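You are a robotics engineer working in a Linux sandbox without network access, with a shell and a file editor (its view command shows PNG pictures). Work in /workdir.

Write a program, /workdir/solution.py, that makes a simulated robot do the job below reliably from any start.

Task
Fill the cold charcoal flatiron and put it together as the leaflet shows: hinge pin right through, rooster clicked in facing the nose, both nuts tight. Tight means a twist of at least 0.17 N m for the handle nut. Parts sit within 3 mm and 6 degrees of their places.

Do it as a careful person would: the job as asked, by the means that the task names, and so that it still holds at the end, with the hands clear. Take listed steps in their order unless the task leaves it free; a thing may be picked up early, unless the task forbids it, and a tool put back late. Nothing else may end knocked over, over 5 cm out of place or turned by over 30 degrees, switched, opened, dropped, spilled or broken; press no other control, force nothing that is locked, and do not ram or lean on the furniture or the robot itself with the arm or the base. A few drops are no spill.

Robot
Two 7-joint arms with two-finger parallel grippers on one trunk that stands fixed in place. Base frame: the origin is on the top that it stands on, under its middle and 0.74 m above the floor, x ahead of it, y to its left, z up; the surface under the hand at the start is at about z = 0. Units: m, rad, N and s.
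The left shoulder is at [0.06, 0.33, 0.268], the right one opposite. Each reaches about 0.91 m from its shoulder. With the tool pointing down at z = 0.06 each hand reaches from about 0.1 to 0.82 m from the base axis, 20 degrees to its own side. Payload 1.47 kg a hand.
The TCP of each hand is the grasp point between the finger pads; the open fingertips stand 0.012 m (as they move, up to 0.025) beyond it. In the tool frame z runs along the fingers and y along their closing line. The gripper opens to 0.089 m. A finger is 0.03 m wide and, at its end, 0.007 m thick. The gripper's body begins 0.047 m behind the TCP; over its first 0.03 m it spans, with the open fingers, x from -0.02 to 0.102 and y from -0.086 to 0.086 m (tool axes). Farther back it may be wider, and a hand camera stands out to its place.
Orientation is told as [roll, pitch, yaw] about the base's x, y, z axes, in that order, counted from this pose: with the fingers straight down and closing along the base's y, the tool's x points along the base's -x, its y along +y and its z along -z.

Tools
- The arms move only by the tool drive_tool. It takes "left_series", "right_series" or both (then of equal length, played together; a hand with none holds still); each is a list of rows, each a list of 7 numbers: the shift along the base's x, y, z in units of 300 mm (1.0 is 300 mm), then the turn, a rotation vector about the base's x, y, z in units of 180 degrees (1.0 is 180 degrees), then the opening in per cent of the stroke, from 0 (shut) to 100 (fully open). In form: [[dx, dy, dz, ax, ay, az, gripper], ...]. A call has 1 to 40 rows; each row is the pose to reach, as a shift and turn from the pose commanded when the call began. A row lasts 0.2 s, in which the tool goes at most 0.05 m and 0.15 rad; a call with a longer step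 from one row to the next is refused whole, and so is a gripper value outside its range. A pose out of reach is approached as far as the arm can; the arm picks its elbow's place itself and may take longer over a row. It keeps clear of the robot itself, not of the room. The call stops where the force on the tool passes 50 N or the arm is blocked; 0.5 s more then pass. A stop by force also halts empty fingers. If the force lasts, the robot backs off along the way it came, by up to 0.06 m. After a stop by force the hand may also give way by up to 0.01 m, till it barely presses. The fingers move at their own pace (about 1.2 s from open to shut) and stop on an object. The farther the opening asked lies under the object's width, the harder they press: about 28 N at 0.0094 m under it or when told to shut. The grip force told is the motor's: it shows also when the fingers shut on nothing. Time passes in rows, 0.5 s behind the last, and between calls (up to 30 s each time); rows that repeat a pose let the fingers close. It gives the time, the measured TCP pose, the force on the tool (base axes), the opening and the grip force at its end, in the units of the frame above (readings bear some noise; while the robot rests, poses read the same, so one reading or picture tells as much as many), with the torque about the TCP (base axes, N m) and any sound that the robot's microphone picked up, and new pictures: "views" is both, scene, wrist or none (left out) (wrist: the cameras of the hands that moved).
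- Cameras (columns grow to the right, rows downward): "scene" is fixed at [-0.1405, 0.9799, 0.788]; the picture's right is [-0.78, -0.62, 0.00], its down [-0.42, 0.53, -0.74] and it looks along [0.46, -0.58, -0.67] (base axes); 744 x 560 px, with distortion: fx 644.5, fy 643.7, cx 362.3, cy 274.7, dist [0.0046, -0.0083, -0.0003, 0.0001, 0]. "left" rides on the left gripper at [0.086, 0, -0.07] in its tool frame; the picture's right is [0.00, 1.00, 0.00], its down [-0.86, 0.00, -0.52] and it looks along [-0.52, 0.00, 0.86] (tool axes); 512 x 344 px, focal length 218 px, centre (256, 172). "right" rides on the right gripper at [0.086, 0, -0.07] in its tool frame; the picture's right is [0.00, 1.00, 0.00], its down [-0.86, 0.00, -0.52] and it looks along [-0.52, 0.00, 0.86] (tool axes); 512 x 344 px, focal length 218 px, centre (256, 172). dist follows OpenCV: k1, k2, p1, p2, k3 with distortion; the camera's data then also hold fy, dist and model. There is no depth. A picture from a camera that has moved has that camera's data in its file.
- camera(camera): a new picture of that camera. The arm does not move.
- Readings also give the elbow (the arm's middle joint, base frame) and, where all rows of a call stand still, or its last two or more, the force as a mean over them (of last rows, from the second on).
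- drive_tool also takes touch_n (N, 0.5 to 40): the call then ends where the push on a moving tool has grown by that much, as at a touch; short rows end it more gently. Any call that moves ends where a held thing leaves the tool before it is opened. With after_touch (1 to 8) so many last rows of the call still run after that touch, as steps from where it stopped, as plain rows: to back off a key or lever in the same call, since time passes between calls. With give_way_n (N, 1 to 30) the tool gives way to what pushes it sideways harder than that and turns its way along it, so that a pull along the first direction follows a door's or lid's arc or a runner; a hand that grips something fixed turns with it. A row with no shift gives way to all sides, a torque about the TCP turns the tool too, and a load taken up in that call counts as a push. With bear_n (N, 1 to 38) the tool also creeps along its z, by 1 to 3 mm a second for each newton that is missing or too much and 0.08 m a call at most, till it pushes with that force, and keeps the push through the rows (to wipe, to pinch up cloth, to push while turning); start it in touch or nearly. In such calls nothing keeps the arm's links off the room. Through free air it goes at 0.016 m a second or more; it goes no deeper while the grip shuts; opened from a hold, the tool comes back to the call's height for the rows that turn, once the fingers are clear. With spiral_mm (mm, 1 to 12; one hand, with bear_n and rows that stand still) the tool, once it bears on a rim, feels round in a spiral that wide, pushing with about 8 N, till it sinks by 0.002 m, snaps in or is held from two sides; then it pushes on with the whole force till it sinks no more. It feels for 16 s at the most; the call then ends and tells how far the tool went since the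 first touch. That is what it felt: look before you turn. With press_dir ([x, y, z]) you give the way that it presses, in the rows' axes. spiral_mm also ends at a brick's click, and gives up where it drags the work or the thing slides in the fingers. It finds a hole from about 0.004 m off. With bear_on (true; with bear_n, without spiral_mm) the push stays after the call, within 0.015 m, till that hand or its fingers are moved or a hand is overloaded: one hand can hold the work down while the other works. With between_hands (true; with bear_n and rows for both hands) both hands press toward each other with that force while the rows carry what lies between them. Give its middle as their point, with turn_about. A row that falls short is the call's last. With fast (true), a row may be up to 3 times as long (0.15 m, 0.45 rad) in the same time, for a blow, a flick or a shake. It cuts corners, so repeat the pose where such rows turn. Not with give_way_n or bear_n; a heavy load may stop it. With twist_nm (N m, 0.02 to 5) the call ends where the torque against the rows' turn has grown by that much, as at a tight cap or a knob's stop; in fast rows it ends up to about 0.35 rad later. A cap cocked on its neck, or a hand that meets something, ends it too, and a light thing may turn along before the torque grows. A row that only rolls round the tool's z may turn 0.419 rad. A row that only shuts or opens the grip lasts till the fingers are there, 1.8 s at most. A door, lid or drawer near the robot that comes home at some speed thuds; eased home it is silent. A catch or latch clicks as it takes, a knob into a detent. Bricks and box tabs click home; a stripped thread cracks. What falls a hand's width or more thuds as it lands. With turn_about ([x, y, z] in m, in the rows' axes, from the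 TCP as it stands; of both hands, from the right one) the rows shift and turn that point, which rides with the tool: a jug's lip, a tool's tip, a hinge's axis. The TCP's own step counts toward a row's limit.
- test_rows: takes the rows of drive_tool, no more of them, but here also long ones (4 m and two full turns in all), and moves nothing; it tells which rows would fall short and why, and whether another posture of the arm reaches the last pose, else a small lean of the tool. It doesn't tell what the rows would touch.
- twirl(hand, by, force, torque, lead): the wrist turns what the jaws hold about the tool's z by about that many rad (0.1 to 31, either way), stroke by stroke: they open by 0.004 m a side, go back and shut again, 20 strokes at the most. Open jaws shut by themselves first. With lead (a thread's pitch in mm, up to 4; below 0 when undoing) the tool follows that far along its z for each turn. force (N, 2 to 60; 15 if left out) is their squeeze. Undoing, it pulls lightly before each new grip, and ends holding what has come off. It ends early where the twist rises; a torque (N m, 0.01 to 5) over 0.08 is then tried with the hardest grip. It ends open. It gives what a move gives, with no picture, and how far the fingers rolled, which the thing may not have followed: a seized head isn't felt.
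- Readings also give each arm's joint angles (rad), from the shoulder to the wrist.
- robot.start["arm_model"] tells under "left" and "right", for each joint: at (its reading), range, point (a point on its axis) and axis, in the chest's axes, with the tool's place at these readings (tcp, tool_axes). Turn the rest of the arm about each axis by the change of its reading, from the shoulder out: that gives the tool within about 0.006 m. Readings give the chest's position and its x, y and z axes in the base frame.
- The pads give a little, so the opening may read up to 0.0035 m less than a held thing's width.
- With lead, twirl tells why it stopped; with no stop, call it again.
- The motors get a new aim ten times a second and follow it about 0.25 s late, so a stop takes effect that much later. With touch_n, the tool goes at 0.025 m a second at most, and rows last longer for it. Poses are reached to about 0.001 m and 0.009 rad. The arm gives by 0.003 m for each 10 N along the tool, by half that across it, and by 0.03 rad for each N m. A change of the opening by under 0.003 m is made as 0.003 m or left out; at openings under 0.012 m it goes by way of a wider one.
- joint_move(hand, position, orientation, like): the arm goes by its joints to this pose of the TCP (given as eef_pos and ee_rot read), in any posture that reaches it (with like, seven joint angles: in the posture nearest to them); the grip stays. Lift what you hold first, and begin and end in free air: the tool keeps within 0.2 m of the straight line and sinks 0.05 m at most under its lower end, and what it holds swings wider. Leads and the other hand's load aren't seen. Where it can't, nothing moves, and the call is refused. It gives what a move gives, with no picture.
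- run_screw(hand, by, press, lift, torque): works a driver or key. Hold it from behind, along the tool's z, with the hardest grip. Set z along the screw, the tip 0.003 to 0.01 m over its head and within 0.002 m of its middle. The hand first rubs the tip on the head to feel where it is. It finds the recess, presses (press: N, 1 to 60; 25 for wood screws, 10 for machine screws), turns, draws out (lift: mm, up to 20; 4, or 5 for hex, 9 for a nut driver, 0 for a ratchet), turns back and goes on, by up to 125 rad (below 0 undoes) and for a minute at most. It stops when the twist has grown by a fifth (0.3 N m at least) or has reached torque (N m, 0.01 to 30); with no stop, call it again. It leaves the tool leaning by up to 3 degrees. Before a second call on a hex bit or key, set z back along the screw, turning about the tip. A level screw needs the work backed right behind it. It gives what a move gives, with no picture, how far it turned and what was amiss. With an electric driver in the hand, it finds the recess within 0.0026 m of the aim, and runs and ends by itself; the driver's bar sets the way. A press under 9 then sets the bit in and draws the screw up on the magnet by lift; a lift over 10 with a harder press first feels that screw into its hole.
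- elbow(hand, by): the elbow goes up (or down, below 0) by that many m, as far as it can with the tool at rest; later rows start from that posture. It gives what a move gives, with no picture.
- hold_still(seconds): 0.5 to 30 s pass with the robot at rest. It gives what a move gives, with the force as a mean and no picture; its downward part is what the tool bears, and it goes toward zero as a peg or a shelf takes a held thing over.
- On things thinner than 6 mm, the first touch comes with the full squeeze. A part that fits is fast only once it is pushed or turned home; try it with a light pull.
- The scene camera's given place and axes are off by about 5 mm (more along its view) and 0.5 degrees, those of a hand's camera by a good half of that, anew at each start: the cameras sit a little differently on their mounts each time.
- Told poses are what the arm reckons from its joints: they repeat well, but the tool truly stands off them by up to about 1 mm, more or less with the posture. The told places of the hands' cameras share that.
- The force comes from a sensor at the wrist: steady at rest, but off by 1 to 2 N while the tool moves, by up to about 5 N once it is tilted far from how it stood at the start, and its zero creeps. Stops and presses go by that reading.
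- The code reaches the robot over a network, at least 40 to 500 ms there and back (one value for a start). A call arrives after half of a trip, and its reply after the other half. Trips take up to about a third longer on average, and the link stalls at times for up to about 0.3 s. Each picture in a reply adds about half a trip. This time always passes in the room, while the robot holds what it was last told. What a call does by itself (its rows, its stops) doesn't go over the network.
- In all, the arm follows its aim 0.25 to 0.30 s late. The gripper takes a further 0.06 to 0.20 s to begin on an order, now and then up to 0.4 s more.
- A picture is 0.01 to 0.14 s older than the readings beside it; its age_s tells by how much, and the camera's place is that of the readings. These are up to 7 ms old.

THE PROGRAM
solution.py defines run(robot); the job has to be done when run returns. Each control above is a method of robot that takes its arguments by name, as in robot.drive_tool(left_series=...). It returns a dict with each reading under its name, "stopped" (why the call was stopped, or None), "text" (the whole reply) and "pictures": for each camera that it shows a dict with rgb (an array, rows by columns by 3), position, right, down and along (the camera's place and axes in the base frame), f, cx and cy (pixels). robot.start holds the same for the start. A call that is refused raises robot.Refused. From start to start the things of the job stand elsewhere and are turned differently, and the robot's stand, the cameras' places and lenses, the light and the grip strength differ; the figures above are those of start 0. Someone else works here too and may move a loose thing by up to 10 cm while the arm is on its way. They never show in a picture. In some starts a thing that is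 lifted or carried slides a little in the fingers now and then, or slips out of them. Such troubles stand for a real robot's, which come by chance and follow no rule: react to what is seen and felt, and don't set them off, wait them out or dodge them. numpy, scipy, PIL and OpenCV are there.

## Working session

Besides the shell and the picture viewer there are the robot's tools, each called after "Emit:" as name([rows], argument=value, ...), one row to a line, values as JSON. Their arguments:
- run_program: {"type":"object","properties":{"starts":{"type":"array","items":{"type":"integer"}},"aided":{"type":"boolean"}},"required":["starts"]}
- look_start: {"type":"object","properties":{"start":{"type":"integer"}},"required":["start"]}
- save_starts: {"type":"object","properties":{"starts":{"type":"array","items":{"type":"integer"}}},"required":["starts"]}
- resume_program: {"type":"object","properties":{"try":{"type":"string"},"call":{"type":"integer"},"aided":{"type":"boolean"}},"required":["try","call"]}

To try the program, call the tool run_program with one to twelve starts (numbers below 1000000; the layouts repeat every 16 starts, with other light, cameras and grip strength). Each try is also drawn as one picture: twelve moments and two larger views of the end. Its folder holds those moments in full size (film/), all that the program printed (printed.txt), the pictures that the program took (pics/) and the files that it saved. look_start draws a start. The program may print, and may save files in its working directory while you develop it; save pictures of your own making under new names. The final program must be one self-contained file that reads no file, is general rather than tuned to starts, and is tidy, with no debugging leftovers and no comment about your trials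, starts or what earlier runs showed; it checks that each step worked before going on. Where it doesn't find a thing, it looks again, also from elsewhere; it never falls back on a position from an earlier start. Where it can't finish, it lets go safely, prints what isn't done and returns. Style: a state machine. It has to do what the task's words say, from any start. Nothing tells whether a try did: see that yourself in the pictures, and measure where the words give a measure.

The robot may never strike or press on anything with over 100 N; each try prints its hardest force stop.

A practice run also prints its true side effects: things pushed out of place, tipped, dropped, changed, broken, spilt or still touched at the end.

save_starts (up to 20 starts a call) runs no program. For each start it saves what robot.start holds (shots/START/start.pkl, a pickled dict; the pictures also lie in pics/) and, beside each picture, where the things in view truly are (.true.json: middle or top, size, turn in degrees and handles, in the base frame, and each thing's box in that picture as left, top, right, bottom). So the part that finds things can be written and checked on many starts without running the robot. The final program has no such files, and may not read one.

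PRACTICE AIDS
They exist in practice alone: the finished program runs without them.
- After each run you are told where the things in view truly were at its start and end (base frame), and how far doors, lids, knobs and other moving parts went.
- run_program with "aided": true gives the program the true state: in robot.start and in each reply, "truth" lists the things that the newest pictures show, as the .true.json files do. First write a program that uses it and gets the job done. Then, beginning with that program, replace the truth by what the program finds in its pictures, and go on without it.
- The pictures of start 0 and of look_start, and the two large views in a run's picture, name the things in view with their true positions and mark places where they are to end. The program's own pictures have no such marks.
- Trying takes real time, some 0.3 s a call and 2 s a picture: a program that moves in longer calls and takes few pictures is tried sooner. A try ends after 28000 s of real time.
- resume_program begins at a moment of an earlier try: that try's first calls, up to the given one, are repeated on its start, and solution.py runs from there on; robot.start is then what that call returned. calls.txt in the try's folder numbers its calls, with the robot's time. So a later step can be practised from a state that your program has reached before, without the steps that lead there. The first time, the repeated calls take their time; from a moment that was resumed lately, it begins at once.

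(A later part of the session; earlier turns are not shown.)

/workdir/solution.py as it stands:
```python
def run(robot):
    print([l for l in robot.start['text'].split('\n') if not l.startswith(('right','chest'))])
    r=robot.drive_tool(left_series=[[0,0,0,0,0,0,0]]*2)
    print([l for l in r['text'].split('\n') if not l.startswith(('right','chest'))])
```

```bash
cd /workdir && cat src/30_view.py; cat dev/hook.py dev/mk.sh dev/ed.py dev/layouts.py dev/t_plan.py dev/w.py
```

```text
# --------------------------------------------------------------------------
# Pictures
# --------------------------------------------------------------------------

CAMERA_MOUNT = shift(0.086, 0, -0.07) @ turn(EY, -0.5435) @ turn(EZ, np.pi / 2)
TINTS = {   # mean and spread of log(red / green), log(green / blue) and log(brightness)
    "blue": ((-0.14, -0.06, 0.15), (0.09, 0.14, 0.8)),
    "coal": ((0.0, 0.0, -0.65), (0.08, 0.12, 0.45)),
    "iron": ((0.0, 0.0, -0.2), (0.08, 0.12, 0.9)),
    "pale": ((0.0, 0.04, 0.4), (0.08, 0.15, 0.7)),
    "rust": ((0.33, 0.28, -0.5), (0.15, 0.17, 0.6)),
    "red": ((0.58, 0.13, -0.2), (0.27, 0.14, 0.8)),
    "brass": ((0.23, 0.92, -0.2), (0.17, 0.38, 1.0))}


def sample(image, uv):
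    uv = np.atleast_3d(uv.T).T.astype(np.float32)
    return cv2.remap(image, uv[..., 0], uv[..., 1], cv2.INTER_LINEAR) if uv.size else np.zeros((1, 0))


class View:
    """A hand camera's picture. Its place follows from the tool's pose and the arm's mount."""

    def __init__(self, picture, arm):
        self.rgb, self.focal = np.asarray(picture["rgb"]), picture["f"]
        self.centre = np.array([picture["cx"], picture["cy"]]) - 0.5
        self.arm, self.tool = arm, arm.tool
        self.fingers = gripper_shape(round(arm.width / MM)).solids[:9]

    @property
    def eye(self):
        return self.tool @ self.arm.mount

    def project(self, points):
        seen = apply(inverse(self.eye), points)
        return seen[..., :2] / np.maximum(seen[..., 2:], 1e-4) * self.focal + self.centre

    def cover(self, solids, T):
        """The pixels that solids at a pose take up."""
        mask = np.zeros(self.rgb.shape[:2], np.uint8)
        for solid in solids:
            corners = np.clip(self.project(apply(T, solid)), -3000, 3000).round().astype(np.int32)
            cv2.fillConvexPoly(mask, cv2.convexHull(corners), 1)
        return mask

    @cached_property
    def clear(self):
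        """One where the picture shows the room, zero on the fingers and at its border."""
        mask = 1 - self.cover(self.fingers, self.tool)
        return cv2.erode(mask, np.ones((7, 7), np.uint8), borderValue=0).astype(np.float32)

    @cached_property
    def contrast(self):
        """Brightness and two colour differences, evened out between light and shade."""
        mix = np.array([[0.33, 0.34, 0.33], [1.2, -1.2, 0], [0.5, 0.5, -1]], np.float32)
        return cv2.GaussianBlur(16 * np.sqrt(self.rgb + np.float32(6)) @ mix.T, (0, 0), 0.7)

    @cached_property
    def colours(self):
        """The measures of TINTS, with the grey fingers as the reference for white."""
        mix = np.array([[1, -1, 0], [0, 1, -1], [0.33, 0.34, 0.33]], np.float32)
        colours = np.log(cv2.GaussianBlur(self.rgb.astype(np.float32), (0, 0), 1) + 8) @ mix.T
        grey = np.median(colours[self.cover(self.fingers[0:8:4], self.tool) > 0], axis=0)
        return colours - np.float32([grey[0], grey[1], np.median(colours[self.clear > 0, 2])])

    def likeness(self, tint, uv):
        mean, spread = np.float32(TINTS[tint])
        return np.exp(-0.5 * (((sample(self.colours, uv) - mean) / spread) ** 2).sum(-1))

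    def sees(self, points, things):
        """Which points are in the picture and not behind one of the things."""
        seen = sample(self.clear, self.project(points))[0] > 0.9
        seen[seen] = in_sight(self.eye[:3, 3], points[seen], things)
        return seen

    def share(self, thing, others):
        """How much of a thing the picture can show."""
        return self.sees(thing.inner, others).mean()


# --------------------------------------------------------------------------
# Fitting a shape's edges to pictures
# --------------------------------------------------------------------------

PROFILE_STEP = 0.5   # pixels
SCATTER = np.r_[np.zeros((1, 6)), np.random.default_rng(0).normal(size=(1500, 6))].astype(np.float32)


def firmness(slope):
    """From a picture's slope to how surely it marks an edge."""
    return slope ** 2 / (slope ** 2 + 9)


class Trace:
    """A thing's visible edge points in a view, and the picture's edges across each of them."""

    def __init__(self, thing, view, others, reach):
        shape, eye = thing.part.shape, view.eye
        facing = shape.facing(apply(inverse(thing.pose), eye[:3, 3]))
        chosen = facing[view.sees(apply(thing.pose, shape.points[facing]), [thing, *others])]
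        self.points = apply(thing.pose, shape.points[chosen])
        seen = apply(inverse(eye), self.points)
        slopes, scale = seen[:, :2] / seen[:, 2:], view.focal / seen[:, 2:]
        along = shape.tangents[chosen] @ thing.pose[:3, :3].T @ eye[:3, :3]
        along = (along[:, :2] - slopes * along[:, 2:]) * scale
        across = unit(along)[:, ::-1] * (1, -1)
        self.uv = slopes * view.focal + view.centre
        self.weights = shape.weights[chosen] * shape.spacing * np.linalg.norm(along, axis=1)
        self.rates = np.c_[across, -(across * slopes).sum(1)] * scale @ eye[:3, :3].T
        self.steps = np.arange(-reach, reach + 0.01, PROFILE_STEP)
        self.offsets = self.strengths = np.zeros((0, len(self.steps)))
        if len(chosen):
            self.measure(view, across)

    def measure(self, view, across):
        steps = np.arange(self.steps[0] - 1, self.steps[-1] + 1.01, PROFILE_STEP)
        line = self.uv[:, None] + across[:, None] * steps[:, None]
        aside = across[:, None, ::-1] * (0.8, -0.8)
        one, other = sample(view.contrast, line + aside), sample(view.contrast, line - aside)
        slope = np.linalg.norm((one + other)[:, 2:] - (one + other)[:, :-2], axis=2) / 2
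        askew = np.linalg.norm((one - other)[:, 2:-2], axis=2) / 1.6
        before, here, after = slope[:, :-2], slope[:, 1:-1], slope[:, 2:]
        peak = (here >= before) & (here > after) & (sample(view.clear, line[:, 2:-2]) > 0.5)
        self.strengths = peak * firmness(here) * np.exp(-(2 * askew / (here + 1e-6)) ** 2)
        bend = np.minimum(before - 2 * here + after, -1e-6)
        self.offsets = self.steps + peak * PROFILE_STEP * (before - after) / (2 * bend)

    def motion(self, frame):
        """Pixels across each edge for each unit of the thing's shift and turn in a frame."""
        return np.c_[self.rates @ frame[:3, :3], np.cross(self.points - frame[:3, 3], self.rates) @ frame[:3, :3]]

    def nearest(self, width):
        """For each point the offset of the likeliest edge, and how much that edge counts."""
        merit = self.strengths * np.exp(-0.5 * (self.offsets / width) ** 2)
        best = (np.arange(len(merit)), merit.argmax(1))
        return self.offsets[best], merit[best] * self.weights

    def gains(self, frame, moves, width):
        """How much edge the thing would meet after each of the moves."""
        kernel = np.exp(-0.5 * ((self.steps[:, None] - self.steps) / width) ** 2).astype(np.float32)
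        some = slice(None, None, 1 + len(self.points) // 250)
        table = np.sqrt(np.sqrt(self.strengths[some] ** 4 @ kernel ** 4)) * self.weights[some, None]
        table = np.pad(table, ((0, 0), (1, 1)))
        column = (self.motion(frame)[some].astype(np.float32) @ moves.T - self.steps[0]) / PROFILE_STEP + 1.5
        return np.take_along_axis(table, np.clip(column, 0, len(self.steps) + 1).astype(int), 1).sum(0) * some.step


def moved(T, frame, step):
    return frame @ nudge(UPRIGHT, step) @ inverse(frame) @ T


def leeway(shifts, turns):
    """Expected errors along and about three axes, from mm and degrees."""
    return np.r_[np.broadcast_to(shifts, 3) * MM, np.broadcast_to(turns, 3) * DEG]


def fit(thing, views, others, spread, frame=None):
    """The thing moved onto its edges in the views; spread is its leeway in the frame."""
    frame = pose(thing.middle) if frame is None else frame
    scale = max(view.focal / norm(thing.middle - view.eye[:3, 3]) for view in views)
    pixels = scale * np.hypot(spread[:3].max(), 0.7 * thing.part.shape.radius * spread[3:].max())
    total = np.zeros(6)

    def traces(reach):
        trial = Thing(thing.part, moved(thing.pose, frame, total))
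        return [Trace(trial, view, others, reach) for view in views]

    for share in (1, 0.4, 0.16):
        if pixels * share > 0.5:
            moves, found = SCATTER * np.float32(spread * share), traces(int(2.5 * pixels * share) + 3)
            gains = sum(trace.gains(frame, moves, max(0.8, 0.3 * pixels * share)) for trace in found)
            gains = gains / (sum(trace.weights.sum() for trace in found) + 1e-9)
            total = total + moves[np.argmax(gains - 0.004 * (((total + moves) / spread) ** 2).sum(1))]
    for width in (1.3, 1.0, 0.8, 0.8):
        normal, pull = np.diag(spread ** -2.0), -total / spread ** 2
        for trace in traces(3):
            motion, (offsets, weights) = trace.motion(frame), trace.nearest(width)
            normal += EDGE_WORTH * motion.T @ (motion * weights[:, None])
            pull += EDGE_WORTH * motion.T @ (weights * offsets)
        total = total + np.linalg.solve(normal, pull)
    return Thing(thing.part, moved(thing.pose, frame, total))


EDGE_WORTH = 0.15   # weight of one pixel's length of edge, as an inverse variance


def evidence(thing, views, others):
    """From 0 to 1: how well the views show the thing's edges and colour at its pose."""
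    met, length, tint, inner = 0, 20, 0, thing.inner
    for view in views:
        trace, seen = Trace(thing, view, others, 3), view.sees(inner, others)
        met, length = met + trace.nearest(1.0)[1].sum(), length + trace.weights.sum()
        tint = max(tint, view.likeness(thing.part.tint, view.project(inner))[0] @ seen / (seen.sum() + 1))
    return met / length * min(1, 2.2 * tint)


def calibrate(arm, views, things):
    """Adjust a camera's mount, and with it the places of things that stand flat."""
    spread = np.r_[leeway(3, 0.6), np.tile(leeway((10, 10, 0.03), (0.02, 0.02, 5)), len(things))]
    total = np.zeros(len(spread))
    starts = [thing.pose for thing in things]
    for width in (5, 5, 4, 3, 2.5, 2, 1.5, 1.2, 1, 1, 0.8, 0.8):
        normal, pull = np.diag(spread ** -2.0), -total / spread ** 2
        for view, (i, thing) in product(views, enumerate(things)):
            trace = Trace(thing, view, things[:i] + things[i + 1:], int(2 * width) + 1)
            motion = np.zeros((len(trace.points), len(spread)))
            motion[:, :6], motion[:, 6 * i + 6:6 * i + 12] = -trace.motion(view.eye), trace.motion(thing.pose)
            offsets, weights = trace.nearest(width)
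            normal += EDGE_WORTH * motion.T @ (motion * weights[:, None])
            pull += EDGE_WORTH * motion.T @ (weights * offsets)
        total = total + np.linalg.solve(normal, pull)
        arm.mount = CAMERA_MOUNT @ nudge(UPRIGHT, total[:6])
        for thing, start, step in zip(things, starts, total[6:].reshape(-1, 6)):
            thing.pose = start @ nudge(UPRIGHT, step)


# ---------------- dev hook ----------------
import pickle as _pk, time as _tm, traceback as _tb
np.set_printoptions(precision=1,suppress=True,linewidth=200)
cv2.setNumThreads(1)
_S=dict(n=0,calls=0,truth=[],t=0,job=None); _LOG=[]
_NAMES={'grate':'fire grate','briquette':'charcoal briquette','lid':'flatiron lid','hinge pin':'hinge pin','heat shield':'heat shield','handle':'wooden handle','rooster':'rooster latch','nut':'handle nut','body':'flatiron body','board':'charcoal flatiron work board'}
def log(*a):
    with open('log.txt','a') as f: f.write(f"{_S['calls']} {_S['t']:.0f}s "+' '.join(str(x) for x in a)+'\n')
def _tr(th):
    c=[t for t in _S['truth'] if t['name']==_NAMES.get(th.part.name)]
    if not c: return ''
    t=min(c,key=lambda t:norm(t['centre']-th.middle)); return f"TRUE d={(th.middle-t['centre'])*1000} yaw {heading(th.pose)/DEG:.0f}/{t['yaw']:.0f} tilt {np.degrees(np.arccos(min(1,th.pose[2,2]))):.0f}/{t['tilt']}"
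def _g(A,B,F=None):
    g=gap(A,B); R=np.eye(3) if F is None else F[:3,:3]; return f"{g[:3]@R*1000}{g[3:]@R/DEG}"
class _Rob:
    def __init__(s,r): s.r=r; s.start=r.start; s.Refused=r.Refused
    def __getattr__(s,k):
        def f(**kw):
            try: r=getattr(s.r,k)(**kw)
            except s.r.Refused as e: log('REFUSED',k,e); raise
            finally: _S['calls']+=1
            _S['t']=r.get('time',_S['t'])
            if k=='camera': _S['truth']=r.get('truth',[])
            ex=[l for l in r['text'].split('\n') if l.startswith(('heard','stopped','fingers rolled')) or 'out of reach' in l]
            if ex and k!='test_rows':
                h=kw.get('hand') or ('left' if 'left_series' in kw else 'right')
                log('   ',k,'; '.join(ex).replace("the force on the tool changed by as much as was asked; the commanded pose now lies on the row's line, as far along as the tool got",'touch').replace('out of reach, approached as far as the arm can','OOR')[:150],'F',r.get(h+'_force'),'z',r.get(h+'_eef_pos',[0]*3)[2],'w',r.get(h+'_grip_width'))
            if k=='test_rows' and 'short' in r['text']: log('    rows short',r['text'][-160:].replace('\n',' '))
            return r
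        return f
def _wrap(C,name,after=None,before=None):
    o=getattr(C,name)
    def f(s,*a,**k):
        b=before and before(s,*a,**k)
        try: r=o(s,*a,**k)
        except Trouble as e:
            if not hasattr(e,'logged'): e.logged=1; log('TROUBLE',name,e,_ev())
            raise
        after and after(s,b,r,*a,**k); return r
    f.__name__=name; setattr(C,name,f)
def _snap(s,b,v):
    _S['n']+=1; w=_S['job'].world
    _pk.dump(dict(pic=dict(rgb=cv2.imencode('.png',v.rgb)[1],f=v.focal,cx=v.centre[0]+.5,cy=v.centre[1]+.5),tool=s.tool,width=s.width,hand=s.hand,mount=s.mount,truth=_S['truth'],q=s.posture,things=[(t.part.name,t.pose,t in w.iron,t is s.load) for t in w.things]),open(f"w_{_S['n']:03d}.pkl",'wb'))
_wrap(Arm,'look',_snap)
_EV=[]; _oe=evidence
def evidence(*a): e=_oe(*a); _EV.append(round(float(e),2)); return e
def _ev(n=2): return _EV[-n:]
_wrap(Lookout,'see_load',lambda s,b,r,arm,v:log(f"  v{_S['n']} load",_ev(),_g(b,arm.hold),'w',arm.width,_tr(arm.load)),lambda s,arm,v:arm.hold)
_wrap(Lookout,'see_guide',lambda s,b,r,g,v:log(f"  v{_S['n']} guide",round(_oe(g,v,s.world.others(g)),2),_g(b,g.pose,b),_tr(g)),lambda s,g,v:g.pose)
_wrap(Lookout,'in_place',lambda s,b,r,t,v:log(f"  v{_S['n']} in_place",r,_EV[b[1]:],_g(b[0],t.pose),_tr(t)),lambda s,t,v:(t.pose,len(_EV)))
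_wrap(Lookout,'inspect',lambda s,b,r,t:log(f"  v{_S['n']} inspect",t.part.name,r,max(_EV[b:]),t.middle*1000,_tr(t)),lambda s,t:len(_EV))
_wrap(Lookout,'see_fitted',lambda s,b,r,t,st:log(f"  v{_S['n']} FITTED",st.name,r,_ev(),_g(s.world.seat(st),t.pose,s.world.iron[0].pose),_tr(t)))
_wrap(Lookout,'survey',lambda s,b,r:log('  survey',[(t.part.name[:5],*(t.middle[:2]*1000).round().astype(int).tolist()) for t in s.world.things[1:]],[_g(CAMERA_MOUNT,a.mount) for a in s.ways.arms]))
_wrap(Planner,'plan',lambda s,b,p,st:log('  plan',p.start.arm.hand,p.step and p.step.name,f"{p.start.cost:.1f}+{p.end.cost:.1f} open {p.start.opening*1000:.0f},{p.end.opening*1000:.0f} lean {np.degrees(np.arccos(min(1,-(p.start.pose@p.start.grasp.tool)[2,2]))):.0f} cpu {_tm.process_time()-b:.0f}",'' if p.step else p.end.pose[:3,3]*1000),lambda s,st:_tm.process_time())
_wrap(Ways,'travel')
_wrap(Job,'feel_in',lambda s,b,r,arm,st,gate,end:log('  IN',st.name,gate,'calls',_S['calls']-b,_g(s.world.seat(st),arm.load.pose,s.world.iron[0].pose),'F',arm.force),lambda s,*a:_S['calls'])
for _n in 'survey find pick lay_down insert click tighten release check recover finish'.split():
    _wrap(Job,_n,None,lambda s,_n=_n:log(_n.upper(),s.steps[0].name if s.steps else '',f'cpu {_tm.process_time():.0f}'))
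def run(robot):
    j=_S['job']=Job(_Rob(robot)); j.steps=j.steps[:NSTEPS]
    try: j.run()
    except Exception: log(_tb.format_exc()); print(_tb.format_exc()[-600:])
#!/bin/bash
# mk.sh [nsteps]: dev build with logging hook
cd /workdir; cat src/*.py dev/hook.py > solution.py; echo "NSTEPS=${1:-11}" >> solution.py; python -c "import solution" && echo built
def sub(f,a,b,n=1):
    import glob
    f=glob.glob('/workdir/src/'+f+'*')[0]
    s=open(f).read(); assert a in s,(f,a); open(f,'w').write(s.replace(a,b,n))
def cut(f,a,z,b):
    """replace from a up to (not including) z"""
    import glob
    f=glob.glob('/workdir/src/'+f+'*')[0]
    s=open(f).read(); i=s.index(a); j=s.index(z,i+1) if z else len(s); open(f,'w').write(s[:i]+b+s[j:])
__name__='x'; exec(open('/workdir/dev/w.py').read())
import json
def truths(k):
    T=[]
    src=[t for f in glob.glob(f'/workdir/shots/{k}/pics/*.true.json') for t in (lambda j:j if isinstance(j,list) else j['things'])(json.load(open(f)))]
    for d in SETS:
        if d.endswith(f'start{k}'): src+=loadrun(d)[1]
    for t in src:
        if t['name'] in KIND and not any(u['name']==t['name'] and norm(np.subtract(u['centre'],t['centre']))<.01 for u in T): T.append(t)
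    return T
def layout(k):
    T=truths(k)
    class R: start=pickle.load(open(f'/workdir/shots/{k}/start.pkl','rb')); Refused=KeyError
    w=World(); y=Ways(R,w); w.unseen=0
    g=lambda p:[t for t in T if KIND[t['name']] is p]
    c=np.array(g(BOARD)[0]['centre']) if g(BOARD) else np.array(g(PIN)[0]['centre'])+(-.08,.155,0) if g(PIN) else np.array(g(BODY)[0]['centre'])+(.05,0,0)
    w.board=Thing(BOARD,place(*c[:2]*1000,0,-90)); body=Thing(BODY,place(c[0]*1000-50,c[1]*1000,9,-90)); w.iron=[body]
    l=g(LEAFLET); w.things+=[w.board,body,Thing(LEAFLET,place(*np.array(l[0]['centre'][:2])*1000,0,l[0]['yaw']) if l else w.board.pose@shift(y=.275))]
    for t in T:
        p=KIND[t['name']]
        if p in(BOARD,BODY,LEAFLET): continue
        P=pose(t['centre'])@turn(EZ,(t['yaw']+(-90 if p is BRIQUETTE else 90 if p is PIN else 0))*DEG)@p.rests[0]@pose(-p.shape.middle)
        w.things.append(Thing(p,P if p is PIN else settled(p.shape,P,w.board)))
    return w,y
def why(w,y,arm,tool,width,th):
    P=arm.kinematics.postures(tool); sh=gripper_shape(round(width/MM)); c=arm.kinematics.strain(P); i=np.argsort(c)[:1]
    return f"{arm.hand} r={norm((tool[:3,3]-arm.kinematics.shoulder)[:2]):.3f} z={tool[2,3]:.3f} {P[i]} c={c[i]} armroom={y.arm_room(arm,P[i])*1000 if len(P) else ''} berth={separation(sh,tool,[y.berths[arm]])*1000:.0f} "+str([(t.part.name,round(float(separation(sh,tool,[t]))*1000,1)) for t in w.others(th) if separation(sh,tool,[t])<.004])+f' low {lowest(sh,tool)*1000:.1f}'
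exec(open('/workdir/dev/layouts.py').read()); __name__='__main__'
def one(k):
    w,y=layout(k); out=[f'{k}:']; t0=time.time()
    for st in STEPS:
        if not w.loose(st.part): out.append(st.name[:5]+' ?'); th=Thing(st.part,w.seat(st)); w.things.append(th); w.iron.append(th); continue
        th=w.loose(st.part)[0]; s=st.part.name.split()[-1][:4]
        for i in range(3):
            try: p=Planner(w,y,th).plan(st)
            except Trouble as e: s+=f' FAIL{th.middle.round(3)}'; break
            lean=np.degrees(np.arccos(min(1,-(p.start.pose@p.start.grasp.tool)[2,2])))
            s+=f" {p.start.arm.hand[0].upper()}{p.start.cost:.0f}{'>' if p.step else '~'}{p.end.cost:.0f}"+(f'@{lean:.0f}' if not p.step else ''); th.pose=w.seat(p.step) if p.step else p.end.pose
            if p.step and p.step.name==st.name: break
        th.pose=w.seat(st); w.iron.append(th); out.append(s+',')
    return ' '.join(out)+f' {time.time()-t0:.0f}s'
import multiprocessing as mp
for o in mp.Pool(2).imap(one,[int(i) for i in sys.argv[1:]] or range(16)): print(o,flush=True)
#!/usr/bin/env python
"""w.py run n1 n2 ... [-z] : views with believed things overlaid -> /tmp/a.png"""
exec(open('/workdir/dev/lib.py').read())
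def loadw(d,n):
    d=glob.glob(f'/workdir/runs/{d}')[0]; w=pickle.load(open(f'{d}/w_{int(n):03d}.pkl','rb')); w['pic']['rgb']=cv2.imdecode(w['pic']['rgb'],1)
    a=FA(); a.tool,a.width,a.mount,a.hand=w['tool'],w['width'],w['mount'],w['hand']; v=View(w['pic'],a); v.w=w
    v.things=[Thing(BY[t[0]],t[1]) for t in w['things']]; v.load=next((t for t,u in zip(v.things,w['things']) if u[3]),None); v.iron=[t for t,u in zip(v.things,w['things']) if u[2]]; return v
def offline(d,n):
    """world and ways as they were at view n"""
    v=loadw(d,n); k=int(glob.glob(f'/workdir/runs/{d}')[0].split('start')[1])%16
    class R: start=pickle.load(open(f'/workdir/shots/{k}/start.pkl','rb')); Refused=KeyError
    w=World(); y=Ways(R,w); w.things=v.things; w.iron=v.iron; w.board=v.things[1]; w.unseen=0
    a=y.arms[v.w['hand']=='right']; a.tool=a.aim=v.tool; a.posture=v.w['q']; a.width=v.w['width']; a.mount=v.w['mount']; a.load=v.load; a.hold=v.load and inverse(a.tool)@v.load.pose
    return v,w,y,a
if __name__=='__main__':
    A=[a for a in sys.argv[2:] if a[0]!='-']; L=[]
    for n in A:
        v=loadw(sys.argv[1],n); T=[t for t in v.things if t.part.name!='robot'] if '-n' not in sys.argv else []
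        L.append(overlay(v,T,[],(156,120,356,300) if '-z' in sys.argv else (0,0,512,344),2 if '-z' in sys.argv else 1))
    grid(L,4 if '-z' in sys.argv else 3)
```

```bash
cd /workdir; ls dev runs
```

```text
dev:
ba.py
collect.py
dims.py
e1.py
e10.py
e11.py
e12.py
e13.py
e14.py
e2.py
e3.py
e4.py
e5.py
e6.py
e7.py
e8.py
e9.py
ed.py
hook.py
layouts.py
lib.py
mk.sh
mont.py
rect.py
selfmap.py
t_close.py
t_find.py
t_plan.py
w.py
xlib.py

runs:
002_start4
003_start2
004_start2
005_start2
006_start2
007_start2
008_start2
009_start2
010_start2
011_start2
012_start2
013_start2
014_start2
015_start2
016_start2
017_start2
018_start2
019_start10
020_start10
021_start10
022_start0
022_start1
022_start12
022_start13
022_start15
022_start4
022_start6
022_start9
023_start0
023_start2
024_start2
025_start2
```

```bash
cd /workdir; cat dev/lib.py; export OMP_NUM_THREADS=1; timeout 560 python dev/t_plan.py
```

```text
import glob,sys,pickle,time,os
sys.path.insert(0,'/workdir/dev')
for _f in sorted(glob.glob('/workdir/src/*.py')): exec(compile(open(_f).read(),_f,'exec'))
np.set_printoptions(precision=2,suppress=True,linewidth=170)
def save(rows,f='/tmp/a.png'):
    R=[]
    for r in rows:
        h=max(i.shape[0] for i in r); R.append(np.hstack([np.pad(i,((0,h-i.shape[0]),(0,2),(0,0))) for i in r]))
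    w=max(i.shape[1] for i in R); cv2.imwrite(f,np.vstack([np.pad(i,((0,2),(0,w-i.shape[1]),(0,0))) for i in R])[...,::-1])
def grid(L,c): save([L[i:i+c] for i in range(0,len(L),c)])
KIND={'fire grate':GRATE,'charcoal briquette':BRIQUETTE,'flatiron lid':LID,'hinge pin':PIN,'heat shield':SHIELD,'wooden handle':HANDLE,'rooster latch':ROOSTER,'handle nut':NUT,'flatiron body':BODY,'charcoal flatiron work board':BOARD,'charcoal flatiron leaflet':LEAFLET}
def loadrun(d):
    V=[dict(pickle.load(open(f,'rb')),tag=f[:-4].split('_')[-1]) for f in sorted(glob.glob(d+'/v_*.pkl'))]; T={}
    for v in V:
        for t in v['truth']:
            if t['name'] in KIND and not any(u['name']==t['name'] and norm(np.subtract(u['centre'],t['centre']))<.01 for u in T.values()): T[len(T)]=t
    return V,list(T.values())
SETS=[d for d in sorted(glob.glob('/workdir/runs/02[02]_*')) if glob.glob(d+'/v_*')]
class FA:
    def __init__(s): s.mount=CAMERA_MOUNT
def mkviews(V):
    A={h:FA() for h in HANDS}; out=[]
    for v in V:
        a=A[v['hand']]; a.tool=v['tool']; a.width=v['width']; w=View(v['pic'],a); w.tag=v['tag']; w.hand=v['hand']; out.append(w)
    return A,out
def overlay(view,things,others=(),box=None,s=2,size=110):
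    if box is None:
        c=view.project(things[0].middle); c=np.clip(c,size//2,(512-size//2,344-size//2)).astype(int); box=(*(c-size//2),*(c+size//2))
    im=cv2.resize((255*(view.rgb/255)**.75).astype('uint8')[box[1]:box[3],box[0]:box[2]],None,fx=s,fy=s,interpolation=cv2.INTER_CUBIC)
    for t in things:
        q=np.round((Trace(t,view,[o for o in [*things,*others] if o is not t],2).uv-box[:2]+.5)*s-.5).astype(int); q=q[(q>=0).all(1)&(q<im.shape[1::-1]).all(1)]; im[q[:,1],q[:,0]]=(0,255,0)
    return im
def err(th,T):
    t=min((t for t in T if KIND.get(t['name']) is th.part),key=lambda t:norm(t['centre']-th.middle))
    y=heading(th.pose)/DEG-t['yaw']+(90 if th.part in(BRIQUETTE,) else -90 if th.part is PIN else 0); m=180 if th.part in(BRIQUETTE,HANDLE,SHIELD) else 360
    return (th.middle-t['centre'])*1000, 0 if th.part is NUT else (y+m/2)%m-m/2, np.degrees(np.arccos(min(1,th.pose[2,2])))-(t['tilt']-90*(th.part is PIN)), t['tilt']
def fmt(th,T): e=err(th,T); return f"{e[0].round(1)} y{e[1]:.1f} t{e[2]:.0f}/{e[3]}"
BY={p.name:p for p in KIND.values()}
ROB=Thing(Part('robot',columns_shape(np.array([(.06,.33,0),(.06,-.33,0)]),(46,46)),'pale'),UPRIGHT); BY['robot']=ROB.part
0: grat L0>2, briq L0>4, briq L0~0@15 L0>2, briq L0>2, lid L0>0, pin L0>2, roos FAIL[0.5  0.58 0.01], shie L0>0, hand L1>0, nut L0>0, nut L1>0, 7s
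1: grat L1~1@29 L0>1, briq L0>5, briq L0>3, briq L0>2, lid L0~0@9 R0>1, pin L0>2, roos L0~0@0 L1>1 L0>3, shie L0>3, hand L0>1, nut L1~0@15 L0>0, nut L0>0, 21s
2: grat L1>0, briq L0>4, briq L0>2, briq L3~1@42 L0>2, lid L0>0, pin L0>2, roos L1>1 L0>0, shie L0>0, hand L0>0, nut L0>0, nut L0>0, 7s
3: grat L0>1, briq L0>5, briq L0>3, briq L0>2, lid R0>1, pin L0>2, roos L2>1 L0>3, shie L0~0@0 L0>3, hand L1>1, nut L0>0, nut L0>0, 7s
4: grat L0>1, briq L0>5, briq L0>3, briq L0>2, lid R0>1, pin L0>2, roos FAIL[0.17 0.23 0.02], shie L0>3, hand L0>1, nut L0>0, nut L0>0, 3s
5: grat L0>0, briq L0>4, briq L0>2, briq L2>2, lid R0>1, pin L0>2, roos L0~0@15 L1>1 L0>1, shie L0~0@15 L0>0, hand L0>0, nut L0>0, nut L1>0, 16s
6: grat L1>1, briq L0>5, briq L0>3, briq L0>2, lid R0>1, pin L0>2, roos FAIL[0.16 0.29 0.02], shie L0>3, hand L1>1, nut L0>0, nut L0>0, 4s
7: grat L1>0, briq L0>4, briq L0>2, briq L0>2, lid L0>0, pin L0>2, roos L1>1 L0>1, shie L0~0@0 L0>0, hand L0>0, nut L1>0, nut L1>0, 8s
8: grat L0>1, briq L2>5, briq L0>3, briq L0>2, lid R0>1, pin L0>2, roos L0~0@0 L1>1 L0>3, shie L0>3, hand L1>1, nut L0>0, nut L0>0, 12s
9: grat L1>0, briq L0>4, briq FAIL[0.18 0.33 0.01], briq L2>2, lid L0>0, pin L0>2, roos L1>1 L0>0, shie L0>0, hand R1~1@38 L0>0, nut L1>0, nut L0>0, 7s
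10: grat L1>1, briq L0>5, briq L0>3, briq L1~1@30 L0>2, lid R0>1, pin L0>2, roos L0~0@0 L1>1 L0>3, shie L2>3, hand L0>1, nut L0~1@9 L0>0, nut L1>0, 19s
11: grat L0>0, briq L0>4, briq L2~1@30 L0>2, briq L0>2, lid L0>0, pin L0>2, roos L1>1 L0>1, shie L0>0, hand L0>0, nut L1>0, nut L1>0, 7s
12: grat L0>1, briq L0>5, briq L1>3, briq L1~1@42 L0>2, lid R0>1, pin L0>2, roos L1>1 L0>3, shie L0~0@0 L0>3, hand L0>1, nut L0>0, nut L1>0, 10s
13: grat L1>1, briq L1>5, briq L0>3, briq L2>2, lid R0>1, pin L0>2, roos FAIL[0.44 0.47 0.01], shie L0>3, hand L0>1, nut L0>0, nut L0>0, 3s
14: grat L0>0, briq L0>4, briq L0>2, briq R1~0@15 L0>2, lid L0>0, pin L0>2, roos L1>1 L0>1, shie L0>0, hand L0>0, nut R1~0@15 L0>0, nut L1>0, 14s
15: grat L0>0, briq L1~1@30 L0>4, briq L0>2, briq L0>2, lid L0>0, pin L1>2, roos L0~0@0 L1>1 L0>0, shie L0>0, hand R0>1, nut R0>0, nut R0~1@3 L0>0, 21s
```

View /workdir/start0/pics/000_scene.png

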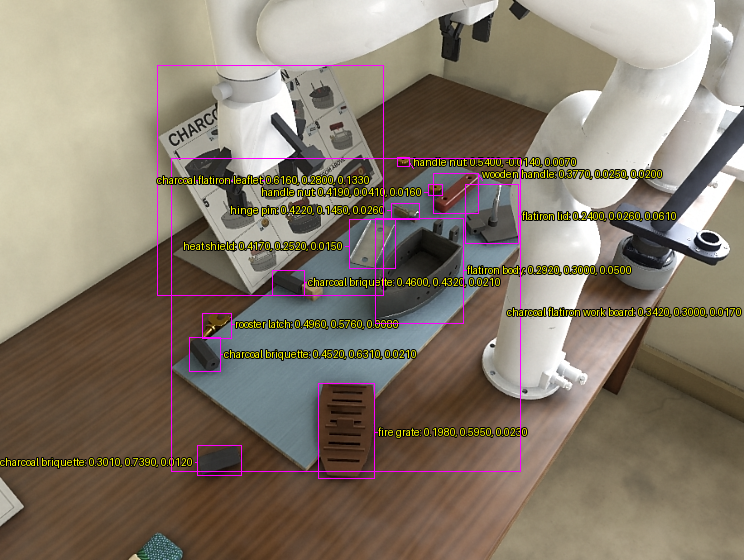

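```bash
cd /workdir && dev/mk.sh 9
```

```text
built
```

Emit:
run_program(starts=[2,11], aided=true)

```text
start 2: the program ran to its end; ended at 317 s after 219 calls; force stops 0; side effects: none; picture: runs/026_start2/film.png
truly, at the start (base frame, m): fire grate middle [0.199, 0.522, 0.023], turned 36.0 degrees; charcoal briquette middle [0.389, 0.446, 0.021], turned -46.0 degrees; charcoal briquette middle [0.31, 0.577, 0.021], turned -176.0 degrees; charcoal briquette middle [0.208, 0.285, 0.021], turned -21.0 degrees; flatiron lid middle [0.218, 0.058, 0.061], turned 69.0 degrees; hinge pin middle [0.422, 0.145, 0.026], turned -90.0 degrees; heat shield middle [0.423, 0.218, 0.015], turned 179.0 degrees; wooden handle middle [0.377, 0.025, 0.02], turned -90.0 degrees; rooster latch middle [0.452, 0.516, 0.017], turned 151.0 degrees; handle nut middle [0.516, -0.004, 0.007], turned -73.0 degrees; handle nut middle [0.465, -0.026, 0.016], turned -95.0 degrees; charcoal flatiron leaflet middle [0.618, 0.316, 0.133], turned -93.0 degrees; charcoal flatiron work board middle [0.342, 0.3, 0.017], turned -90.0 degrees; flatiron body middle [0.292, 0.299, 0.05], turned -90.0 degrees
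truly, at the end (base frame, m): fire grate middle [0.293, 0.295, 0.039], turned -90.0 degrees; charcoal briquette middle [0.291, 0.317, 0.043], turned -93.0 degrees; charcoal briquette middle [0.31, 0.577, 0.021], turned -176.0 degrees; charcoal briquette middle [0.208, 0.285, 0.021], turned -21.0 degrees; flatiron lid middle [0.218, 0.058, 0.061], turned 69.0 degrees; hinge pin middle [0.422, 0.145, 0.026], turned -90.0 degrees; heat shield middle [0.423, 0.218, 0.015], turned 179.0 degrees; wooden handle middle [0.377, 0.025, 0.02], turned -90.0 degrees; rooster latch middle [0.452, 0.516, 0.017], turned 151.0 degrees; flatiron body middle [0.292, 0.299, 0.05], turned -90.0 degrees; charcoal flatiron work board middle [0.342, 0.3, 0.017], turned -90.0 degrees; charcoal flatiron leaflet middle [0.618, 0.316, 0.133], turned -93.0 degrees
truly, parts that move: pink mailer right inner wall turns from 90 (shut) to 0 (open) degrees: 0 at the start, 0 to 0 on the way, 0 at the end
check: the front briquette is not seen in its place
find: no camera gets near the briquette
find: no camera gets near the briquette
find: no camera gets near the briquette
find: no camera gets near the briquette
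find: no camera gets near the briquette
find: no camera gets near the briquette
the left arm is not parked: the arm cannot get there (it found no way there; nothing moved)
the right arm is not parked: the arm cannot get there (it found no way there; nothing moved)
not done: front briquette, middle briquette, rear briquette, lid, hinge pin, rooster, heat shield, handle

start 11: the program ran to its end; ended at 885 s after 644 calls; force stops 0; side effects: none; picture: runs/026_start11/film.png
truly, at the start (base frame, m): fire grate middle [0.234, 0.567, 0.027], turned -107.0 degrees; charcoal briquette middle [0.371, 0.599, 0.021], turned -147.0 degrees; charcoal briquette middle [0.184, 0.367, 0.012], turned 9.0 degrees; charcoal briquette middle [0.441, 0.605, 0.021], turned 176.0 degrees; flatiron lid middle [0.247, -0.002, 0.061], turned 104.0 degrees; hinge pin middle [0.422, 0.095, 0.026], turned -90.0 degrees; heat shield middle [0.444, 0.193, 0.015], turned 138.0 degrees; wooden handle middle [0.362, -0.107, 0.02], turned -77.0 degrees; rooster latch middle [0.4, 0.486, 0.017], turned 150.0 degrees; handle nut middle [0.508, -0.019, 0.007], turned 162.0 degrees; handle nut middle [0.473, -0.072, 0.016], turned -172.0 degrees; flatiron body middle [0.292, 0.25, 0.05], turned -90.0 degrees; charcoal flatiron work board middle [0.342, 0.25, 0.017], turned -90.0 degrees; charcoal flatiron leaflet middle [0.615, 0.25, 0.133], turned -90.0 degrees
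truly, at the end (base frame, m): fire grate middle [0.293, 0.244, 0.039], turned -90.0 degrees; charcoal briquette middle [0.297, 0.261, 0.067], turned 95.0 degrees; charcoal briquette middle [0.263, 0.531, 0.021], turned 45.0 degrees; charcoal briquette middle [0.301, 0.263, 0.043], turned -90.0 degrees; flatiron lid middle [0.247, -0.002, 0.061], turned 104.0 degrees; hinge pin middle [0.422, 0.095, 0.026], turned -90.0 degrees; heat shield middle [0.444, 0.193, 0.015], turned 138.0 degrees; wooden handle middle [0.362, -0.107, 0.02], turned -77.0 degrees; handle nut middle [0.508, -0.019, 0.007], turned 162.0 degrees; handle nut middle [0.473, -0.072, 0.016], turned -172.0 degrees; folded green pouch middle [0.26, 0.85, 0.009], turned -86.0 degrees
truly, parts that move: pink mailer right inner wall turns from 90 (shut) to 0 (open) degrees: 0 at the start, 0 to 0 on the way, 0 at the end
check: the front briquette is not seen in its place
insert: the briquette does not go in
pick: the briquette does not sit in the fingers as it should
find: the briquette cannot be grasped where it lies
check: the front briquette is not seen in its place
insert: the briquette does not go in
find: the briquette cannot be grasped where it lies
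not done: front briquette, middle briquette, rear briquette, lid, hinge pin, rooster, heat shield, handle
```

```bash
cd /workdir && cut -c1-220 runs/026_start2/log.txt | head -50; echo; cut -c1-220 runs/026_start11/log.txt | sed -n 14,40p
```

```text
0 0s SURVEY grate cpu 1
91 125s   survey [('board', 342, 300), ('body', 292, 299), ('leafl', 622, 315), ('hinge', 422, 144), ('lid', 217, 57), ('grate', 199, 521), ('handl', 377, 25), ('heat ', 423, 218), ('nut', 465, -26), ('nut', 515, -3), ('
91 125s FIND grate cpu 31
101 163s   v27 in_place True [0.72] [-0. -0. -0.][ 0. -0. -0.] TRUE d=[ 0.1 -0.5 -0.6] yaw 36/36 tilt 4/4
101 163s   v27 inspect grate True 0.72 [199.1 521.5  22.4] TRUE d=[ 0.1 -0.5 -0.6] yaw 36/36 tilt 4/4
101 163s   plan left grate 0.9+0.3 open 26,26 lean 16 cpu 0 
101 163s PICK grate cpu 31
107 172s   v28 in_place True [0.66] [-0.1  0.   0. ][ 0.  0. -0.] TRUE d=[-0.  -0.4 -0.6] yaw 36/36 tilt 4/4
112 179s   v29 load [0.61, 0.61] [-0.2  0.2  0. ][-0.1  0.1 -0.1] w 0.004 TRUE d=[-0.1 -0.8 -0.3] yaw 36/36 tilt 5/4
112 179s INSERT grate cpu 32
116 188s   v30 load [0.72, 0.72] [ 0.   0.2 -0. ][ 0.1 -0.2  0. ] w 0.004 TRUE d=[-0.5  0.3 -0.6] yaw -90/-90 tilt 0/0
116 188s   v30 guide 0.65 [-0.3 -0.2 -0. ][-0.   0.  -0.1] TRUE d=[-0.1  0.8 -0.5] yaw -90/-90 tilt 0/0
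119 191s   v31 load [0.75, 0.75] [ 0.1  0.  -0.1][-0.  0. -0.] w 0.004 TRUE d=[-0.2 -0.6  0.1] yaw -90/-90 tilt 0/0
119 191s   v31 guide 0.58 [-0.2 -0.  -0. ][-0.   0.   0.1] TRUE d=[-0.1  1.  -0.5] yaw -90/-90 tilt 0/0
122 203s     drive_tool stopped in row 2 (left hand): touch F [0.3, 0.1, -1.8] z 0.0634 w 0.004
123 204s   IN grate (0, 0, 57) calls 4 [-0.6 -0.   0.4][ 0.1  0.  -0.1] F [ 0.3 -0.1 -1.9]
123 204s RELEASE grate cpu 32
125 206s CHECK grate cpu 32
136 221s   v33 guide 0.72 [ 0.3  0.  -0. ][-0.  0.  0.] TRUE d=[-0.1  0.7 -0.5] yaw -90/-90 tilt 0/0
136 221s   v33 FITTED grate True [0.63, 0.64] [-0.7  0.5  0.2][ 0.1 -0.1 -0.2] TRUE d=[-0.7 -0.6  0.2] yaw -90/-90 tilt 0/0
136 221s FIND front briquette cpu 33
146 234s   v35 in_place True [0.51] [-0.1 -0.  -0.1][-0. -0.  0.] TRUE d=[ 0.1 -0.1 -0.3] yaw 44/-46 tilt 0/0
146 234s   v35 inspect briquette True 0.51 [389.1 445.9  20.7] TRUE d=[ 0.1 -0.1 -0.3] yaw 44/-46 tilt 0/0
146 234s   plan left front briquette 0.0+3.5 open 76,57 lean 0 cpu 0 
146 234s PICK front briquette cpu 34
152 241s   v36 in_place True [0.56] [-0.1 -0.  -0.1][ 0. -0. -0.] TRUE d=[-0.1 -0.1 -0.4] yaw 44/-46 tilt 0/0
157 249s   v37 load [0.46, 0.43] [-1.  0. -0.][-0.  -0.5  0.1] w 0.054 TRUE d=[-0.7  0.8 -0.5] yaw 44/-46 tilt 1/0
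157 249s INSERT front briquette cpu 34
161 254s   v38 load [0.6, 0.65] [ 0.4 -0.   0.1][ 0.1  1.4 -0. ] w 0.054 TRUE d=[-0.3  0.9 -0.5] yaw 0/-90 tilt 8/8
161 254s   v38 guide 0.72 [-0.3  0.2 -0. ][ 0.  -0.  -0.1] TRUE d=[ 0.2  1.  -0.5] yaw -90/-90 tilt 0/0
164 258s   v39 load [0.69, 0.69] [0.  0.  0.1][ 0.1  0.7 -0. ] w 0.054 TRUE d=[-0.2  0.2 -1. ] yaw -0/-90 tilt 8/8
164 258s   v39 guide 0.72 [ 0.1  0.1 -0. ][-0.  -0.   0.1] TRUE d=[ 0.2  0.9 -0.5] yaw -90/-90 tilt 0/0
166 264s   IN front briquette (0, 0, 50.0) calls 2 [-0.2  0.7 22.4][ 0.3 -0.   0.1] F [ 0.3 -0.3  0.7]
166 264s RELEASE front briquette cpu 34
168 267s CHECK front briquette cpu 34
179 280s   v41 guide 0.74 [ 0.4 -0.2  0. ][-0.  0.  0.] TRUE d=[ 0.1  0.5 -0.5] yaw -90/-90 tilt 0/0
179 280s   v41 FITTED front briquette False [0.19, 0.64] [-5.1 -1.5  0.1][-0.2  0.8 -2.7] TRUE d=[-0.4 -0.9  0.2] yaw -3/-93 tilt 1/0
179 280s TROUBLE check the front briquette is not seen in its place [0.19, 0.64]
179 280s RECOVER front briquette cpu 34
183 304s FIND front briquette cpu 34
184 306s     drive_tool right hand OOR: row 2 (row 2: the arm would meet the other arm; short by 0.01 m and 0.0 rad) F [3.5, -23.3, -10.0] z 0.1771 w 0.0835
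184 306s TROUBLE travel the arm was stopped on its way [0.19, 0.64]
185 306s     drive_tool right hand OOR: row 1 (row 1: the arm would meet the other arm; short by 0.023 m and 0.0 rad) F [3.3, -23.3, -9.8] z 0.1774 w 0.0835
185 306s TROUBLE travel the arm was stopped on its way [0.19, 0.64]
186 307s     drive_tool right hand OOR: row 1 (row 1: the arm would meet the other arm; short by 0.023 m and 0.0 rad) F [3.4, -23.4, -9.7] z 0.1774 w 0.0835
186 307s TROUBLE travel the arm was stopped on its way [0.19, 0.64]
187 309s REFUSED joint_move it found no way there; nothing moved
188 309s TROUBLE travel the arm cannot get there (it found no way there; nothing moved) [0.19, 0.64]
188 309s REFUSED joint_move it found no way there; nothing moved
189 309s TROUBLE travel the arm cannot get there (it found no way there; nothing moved) [0.19, 0.64]

119 188s   v31 guide 0.68 [-0.1 -0.1  0. ][-0.  0.  0.] TRUE d=[ 0.1  0.1 -0.5] yaw -90/-90 tilt 0/0
122 199s     drive_tool stopped in row 2 (left hand): touch F [0.3, -0.2, -1.6] z 0.0642 w 0.0039
123 201s   IN grate (0, 0, 57) calls 4 [0.5 0.4 0.3][-0.  -0.2  0.4] F [ 0.3 -0.4 -1.7]
123 201s RELEASE grate cpu 34
125 203s CHECK grate cpu 34
136 217s   v33 guide 0.79 [ 0.3 -0.2  0. ][0.  0.  0.1] TRUE d=[-0.  -0.1 -0.5] yaw -90/-90 tilt 0/0
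136 217s   v33 FITTED grate True [0.62, 0.62] [0.2 0.8 0.2][ 0.2 -0.   0.1] TRUE d=[-0.3 -0.3  0.2] yaw -90/-90 tilt 0/0
136 217s FIND front briquette cpu 35
146 230s   v35 in_place True [0.59] [-0.  -0.  -0.1][ 0.  0. -0.] TRUE d=[ 0.1  0.2 -0.5] yaw 86/176 tilt 0/0
146 230s   v35 inspect briquette True 0.59 [441.1 605.2  20.5] TRUE d=[ 0.1  0.2 -0.5] yaw 86/176 tilt 0/0
146 230s   plan left front briquette 0.2+3.5 open 76,57 lean 0 cpu 0 
146 230s PICK front briquette cpu 35
152 241s   v36 in_place True [0.6] [ 0.8 -0.2 -0. ][0. 0. 0.] TRUE d=[ 0.8  0.  -0.5] yaw -94/176 tilt 0/0
157 249s   v37 load [0.71, 0.74] [0.1 0.  0. ][-0.   0.2 -0. ] w 0.0541 TRUE d=[ 1.2 -0.  -0.3] yaw -94/176 tilt 0/0
157 249s INSERT front briquette cpu 35
158 249s     rows short , 25, 26, 27, 28, 29, 30 (row 21: joint 2, 7 at its end (1 is at the shoulder); short by 0.005 m and 1.99 rad; another posture of the arm reaches the last pose)
163 258s   v38 load [0.62, 0.66] [ 0. -0.  0.][ 0.1  0.4 -0.1] w 0.0541 TRUE d=[-0.4  0.8 -0.7] yaw 0/-90 tilt 8/8
163 258s   v38 guide 0.8 [0.2 0.2 0. ][-0.   0.  -0.1] TRUE d=[ 0.2 -0.3 -0.5] yaw -90/-90 tilt 0/0
166 261s   v39 load [0.63, 0.63] [-0. -0.  0.][ 0.  0. -0.] w 0.0541 TRUE d=[-0.2  0.7 -0.9] yaw 0/-90 tilt 8/8
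166 261s   v39 guide 0.82 [-0.2 -0.1  0. ][-0.  -0.  -0.1] TRUE d=[ 0.1 -0.2 -0.5] yaw -90/-90 tilt 0/0
168 267s   IN front briquette (0, 0, 50.0) calls 2 [-0.2  0.6 22.5][ 0.1 -0.   0. ] F [ 0.5 -0.1  0. ]
168 267s RELEASE front briquette cpu 36
170 270s CHECK front briquette cpu 36
181 283s   v41 guide 0.79 [ 0. -0.  0.][0.  0.  0.2] TRUE d=[ 0.1 -0.2 -0.4] yaw -90/-90 tilt 0/0
181 283s   v41 FITTED front briquette False [0.44, 0.6] [-1.7  4.6 -0.3][-0.4  1.  -0.3] TRUE d=[-0.4  0.  -0.2] yaw -0/-90 tilt 1/0
181 283s TROUBLE check the front briquette is not seen in its place [0.44, 0.6]
181 283s RECOVER front briquette cpu 36
```

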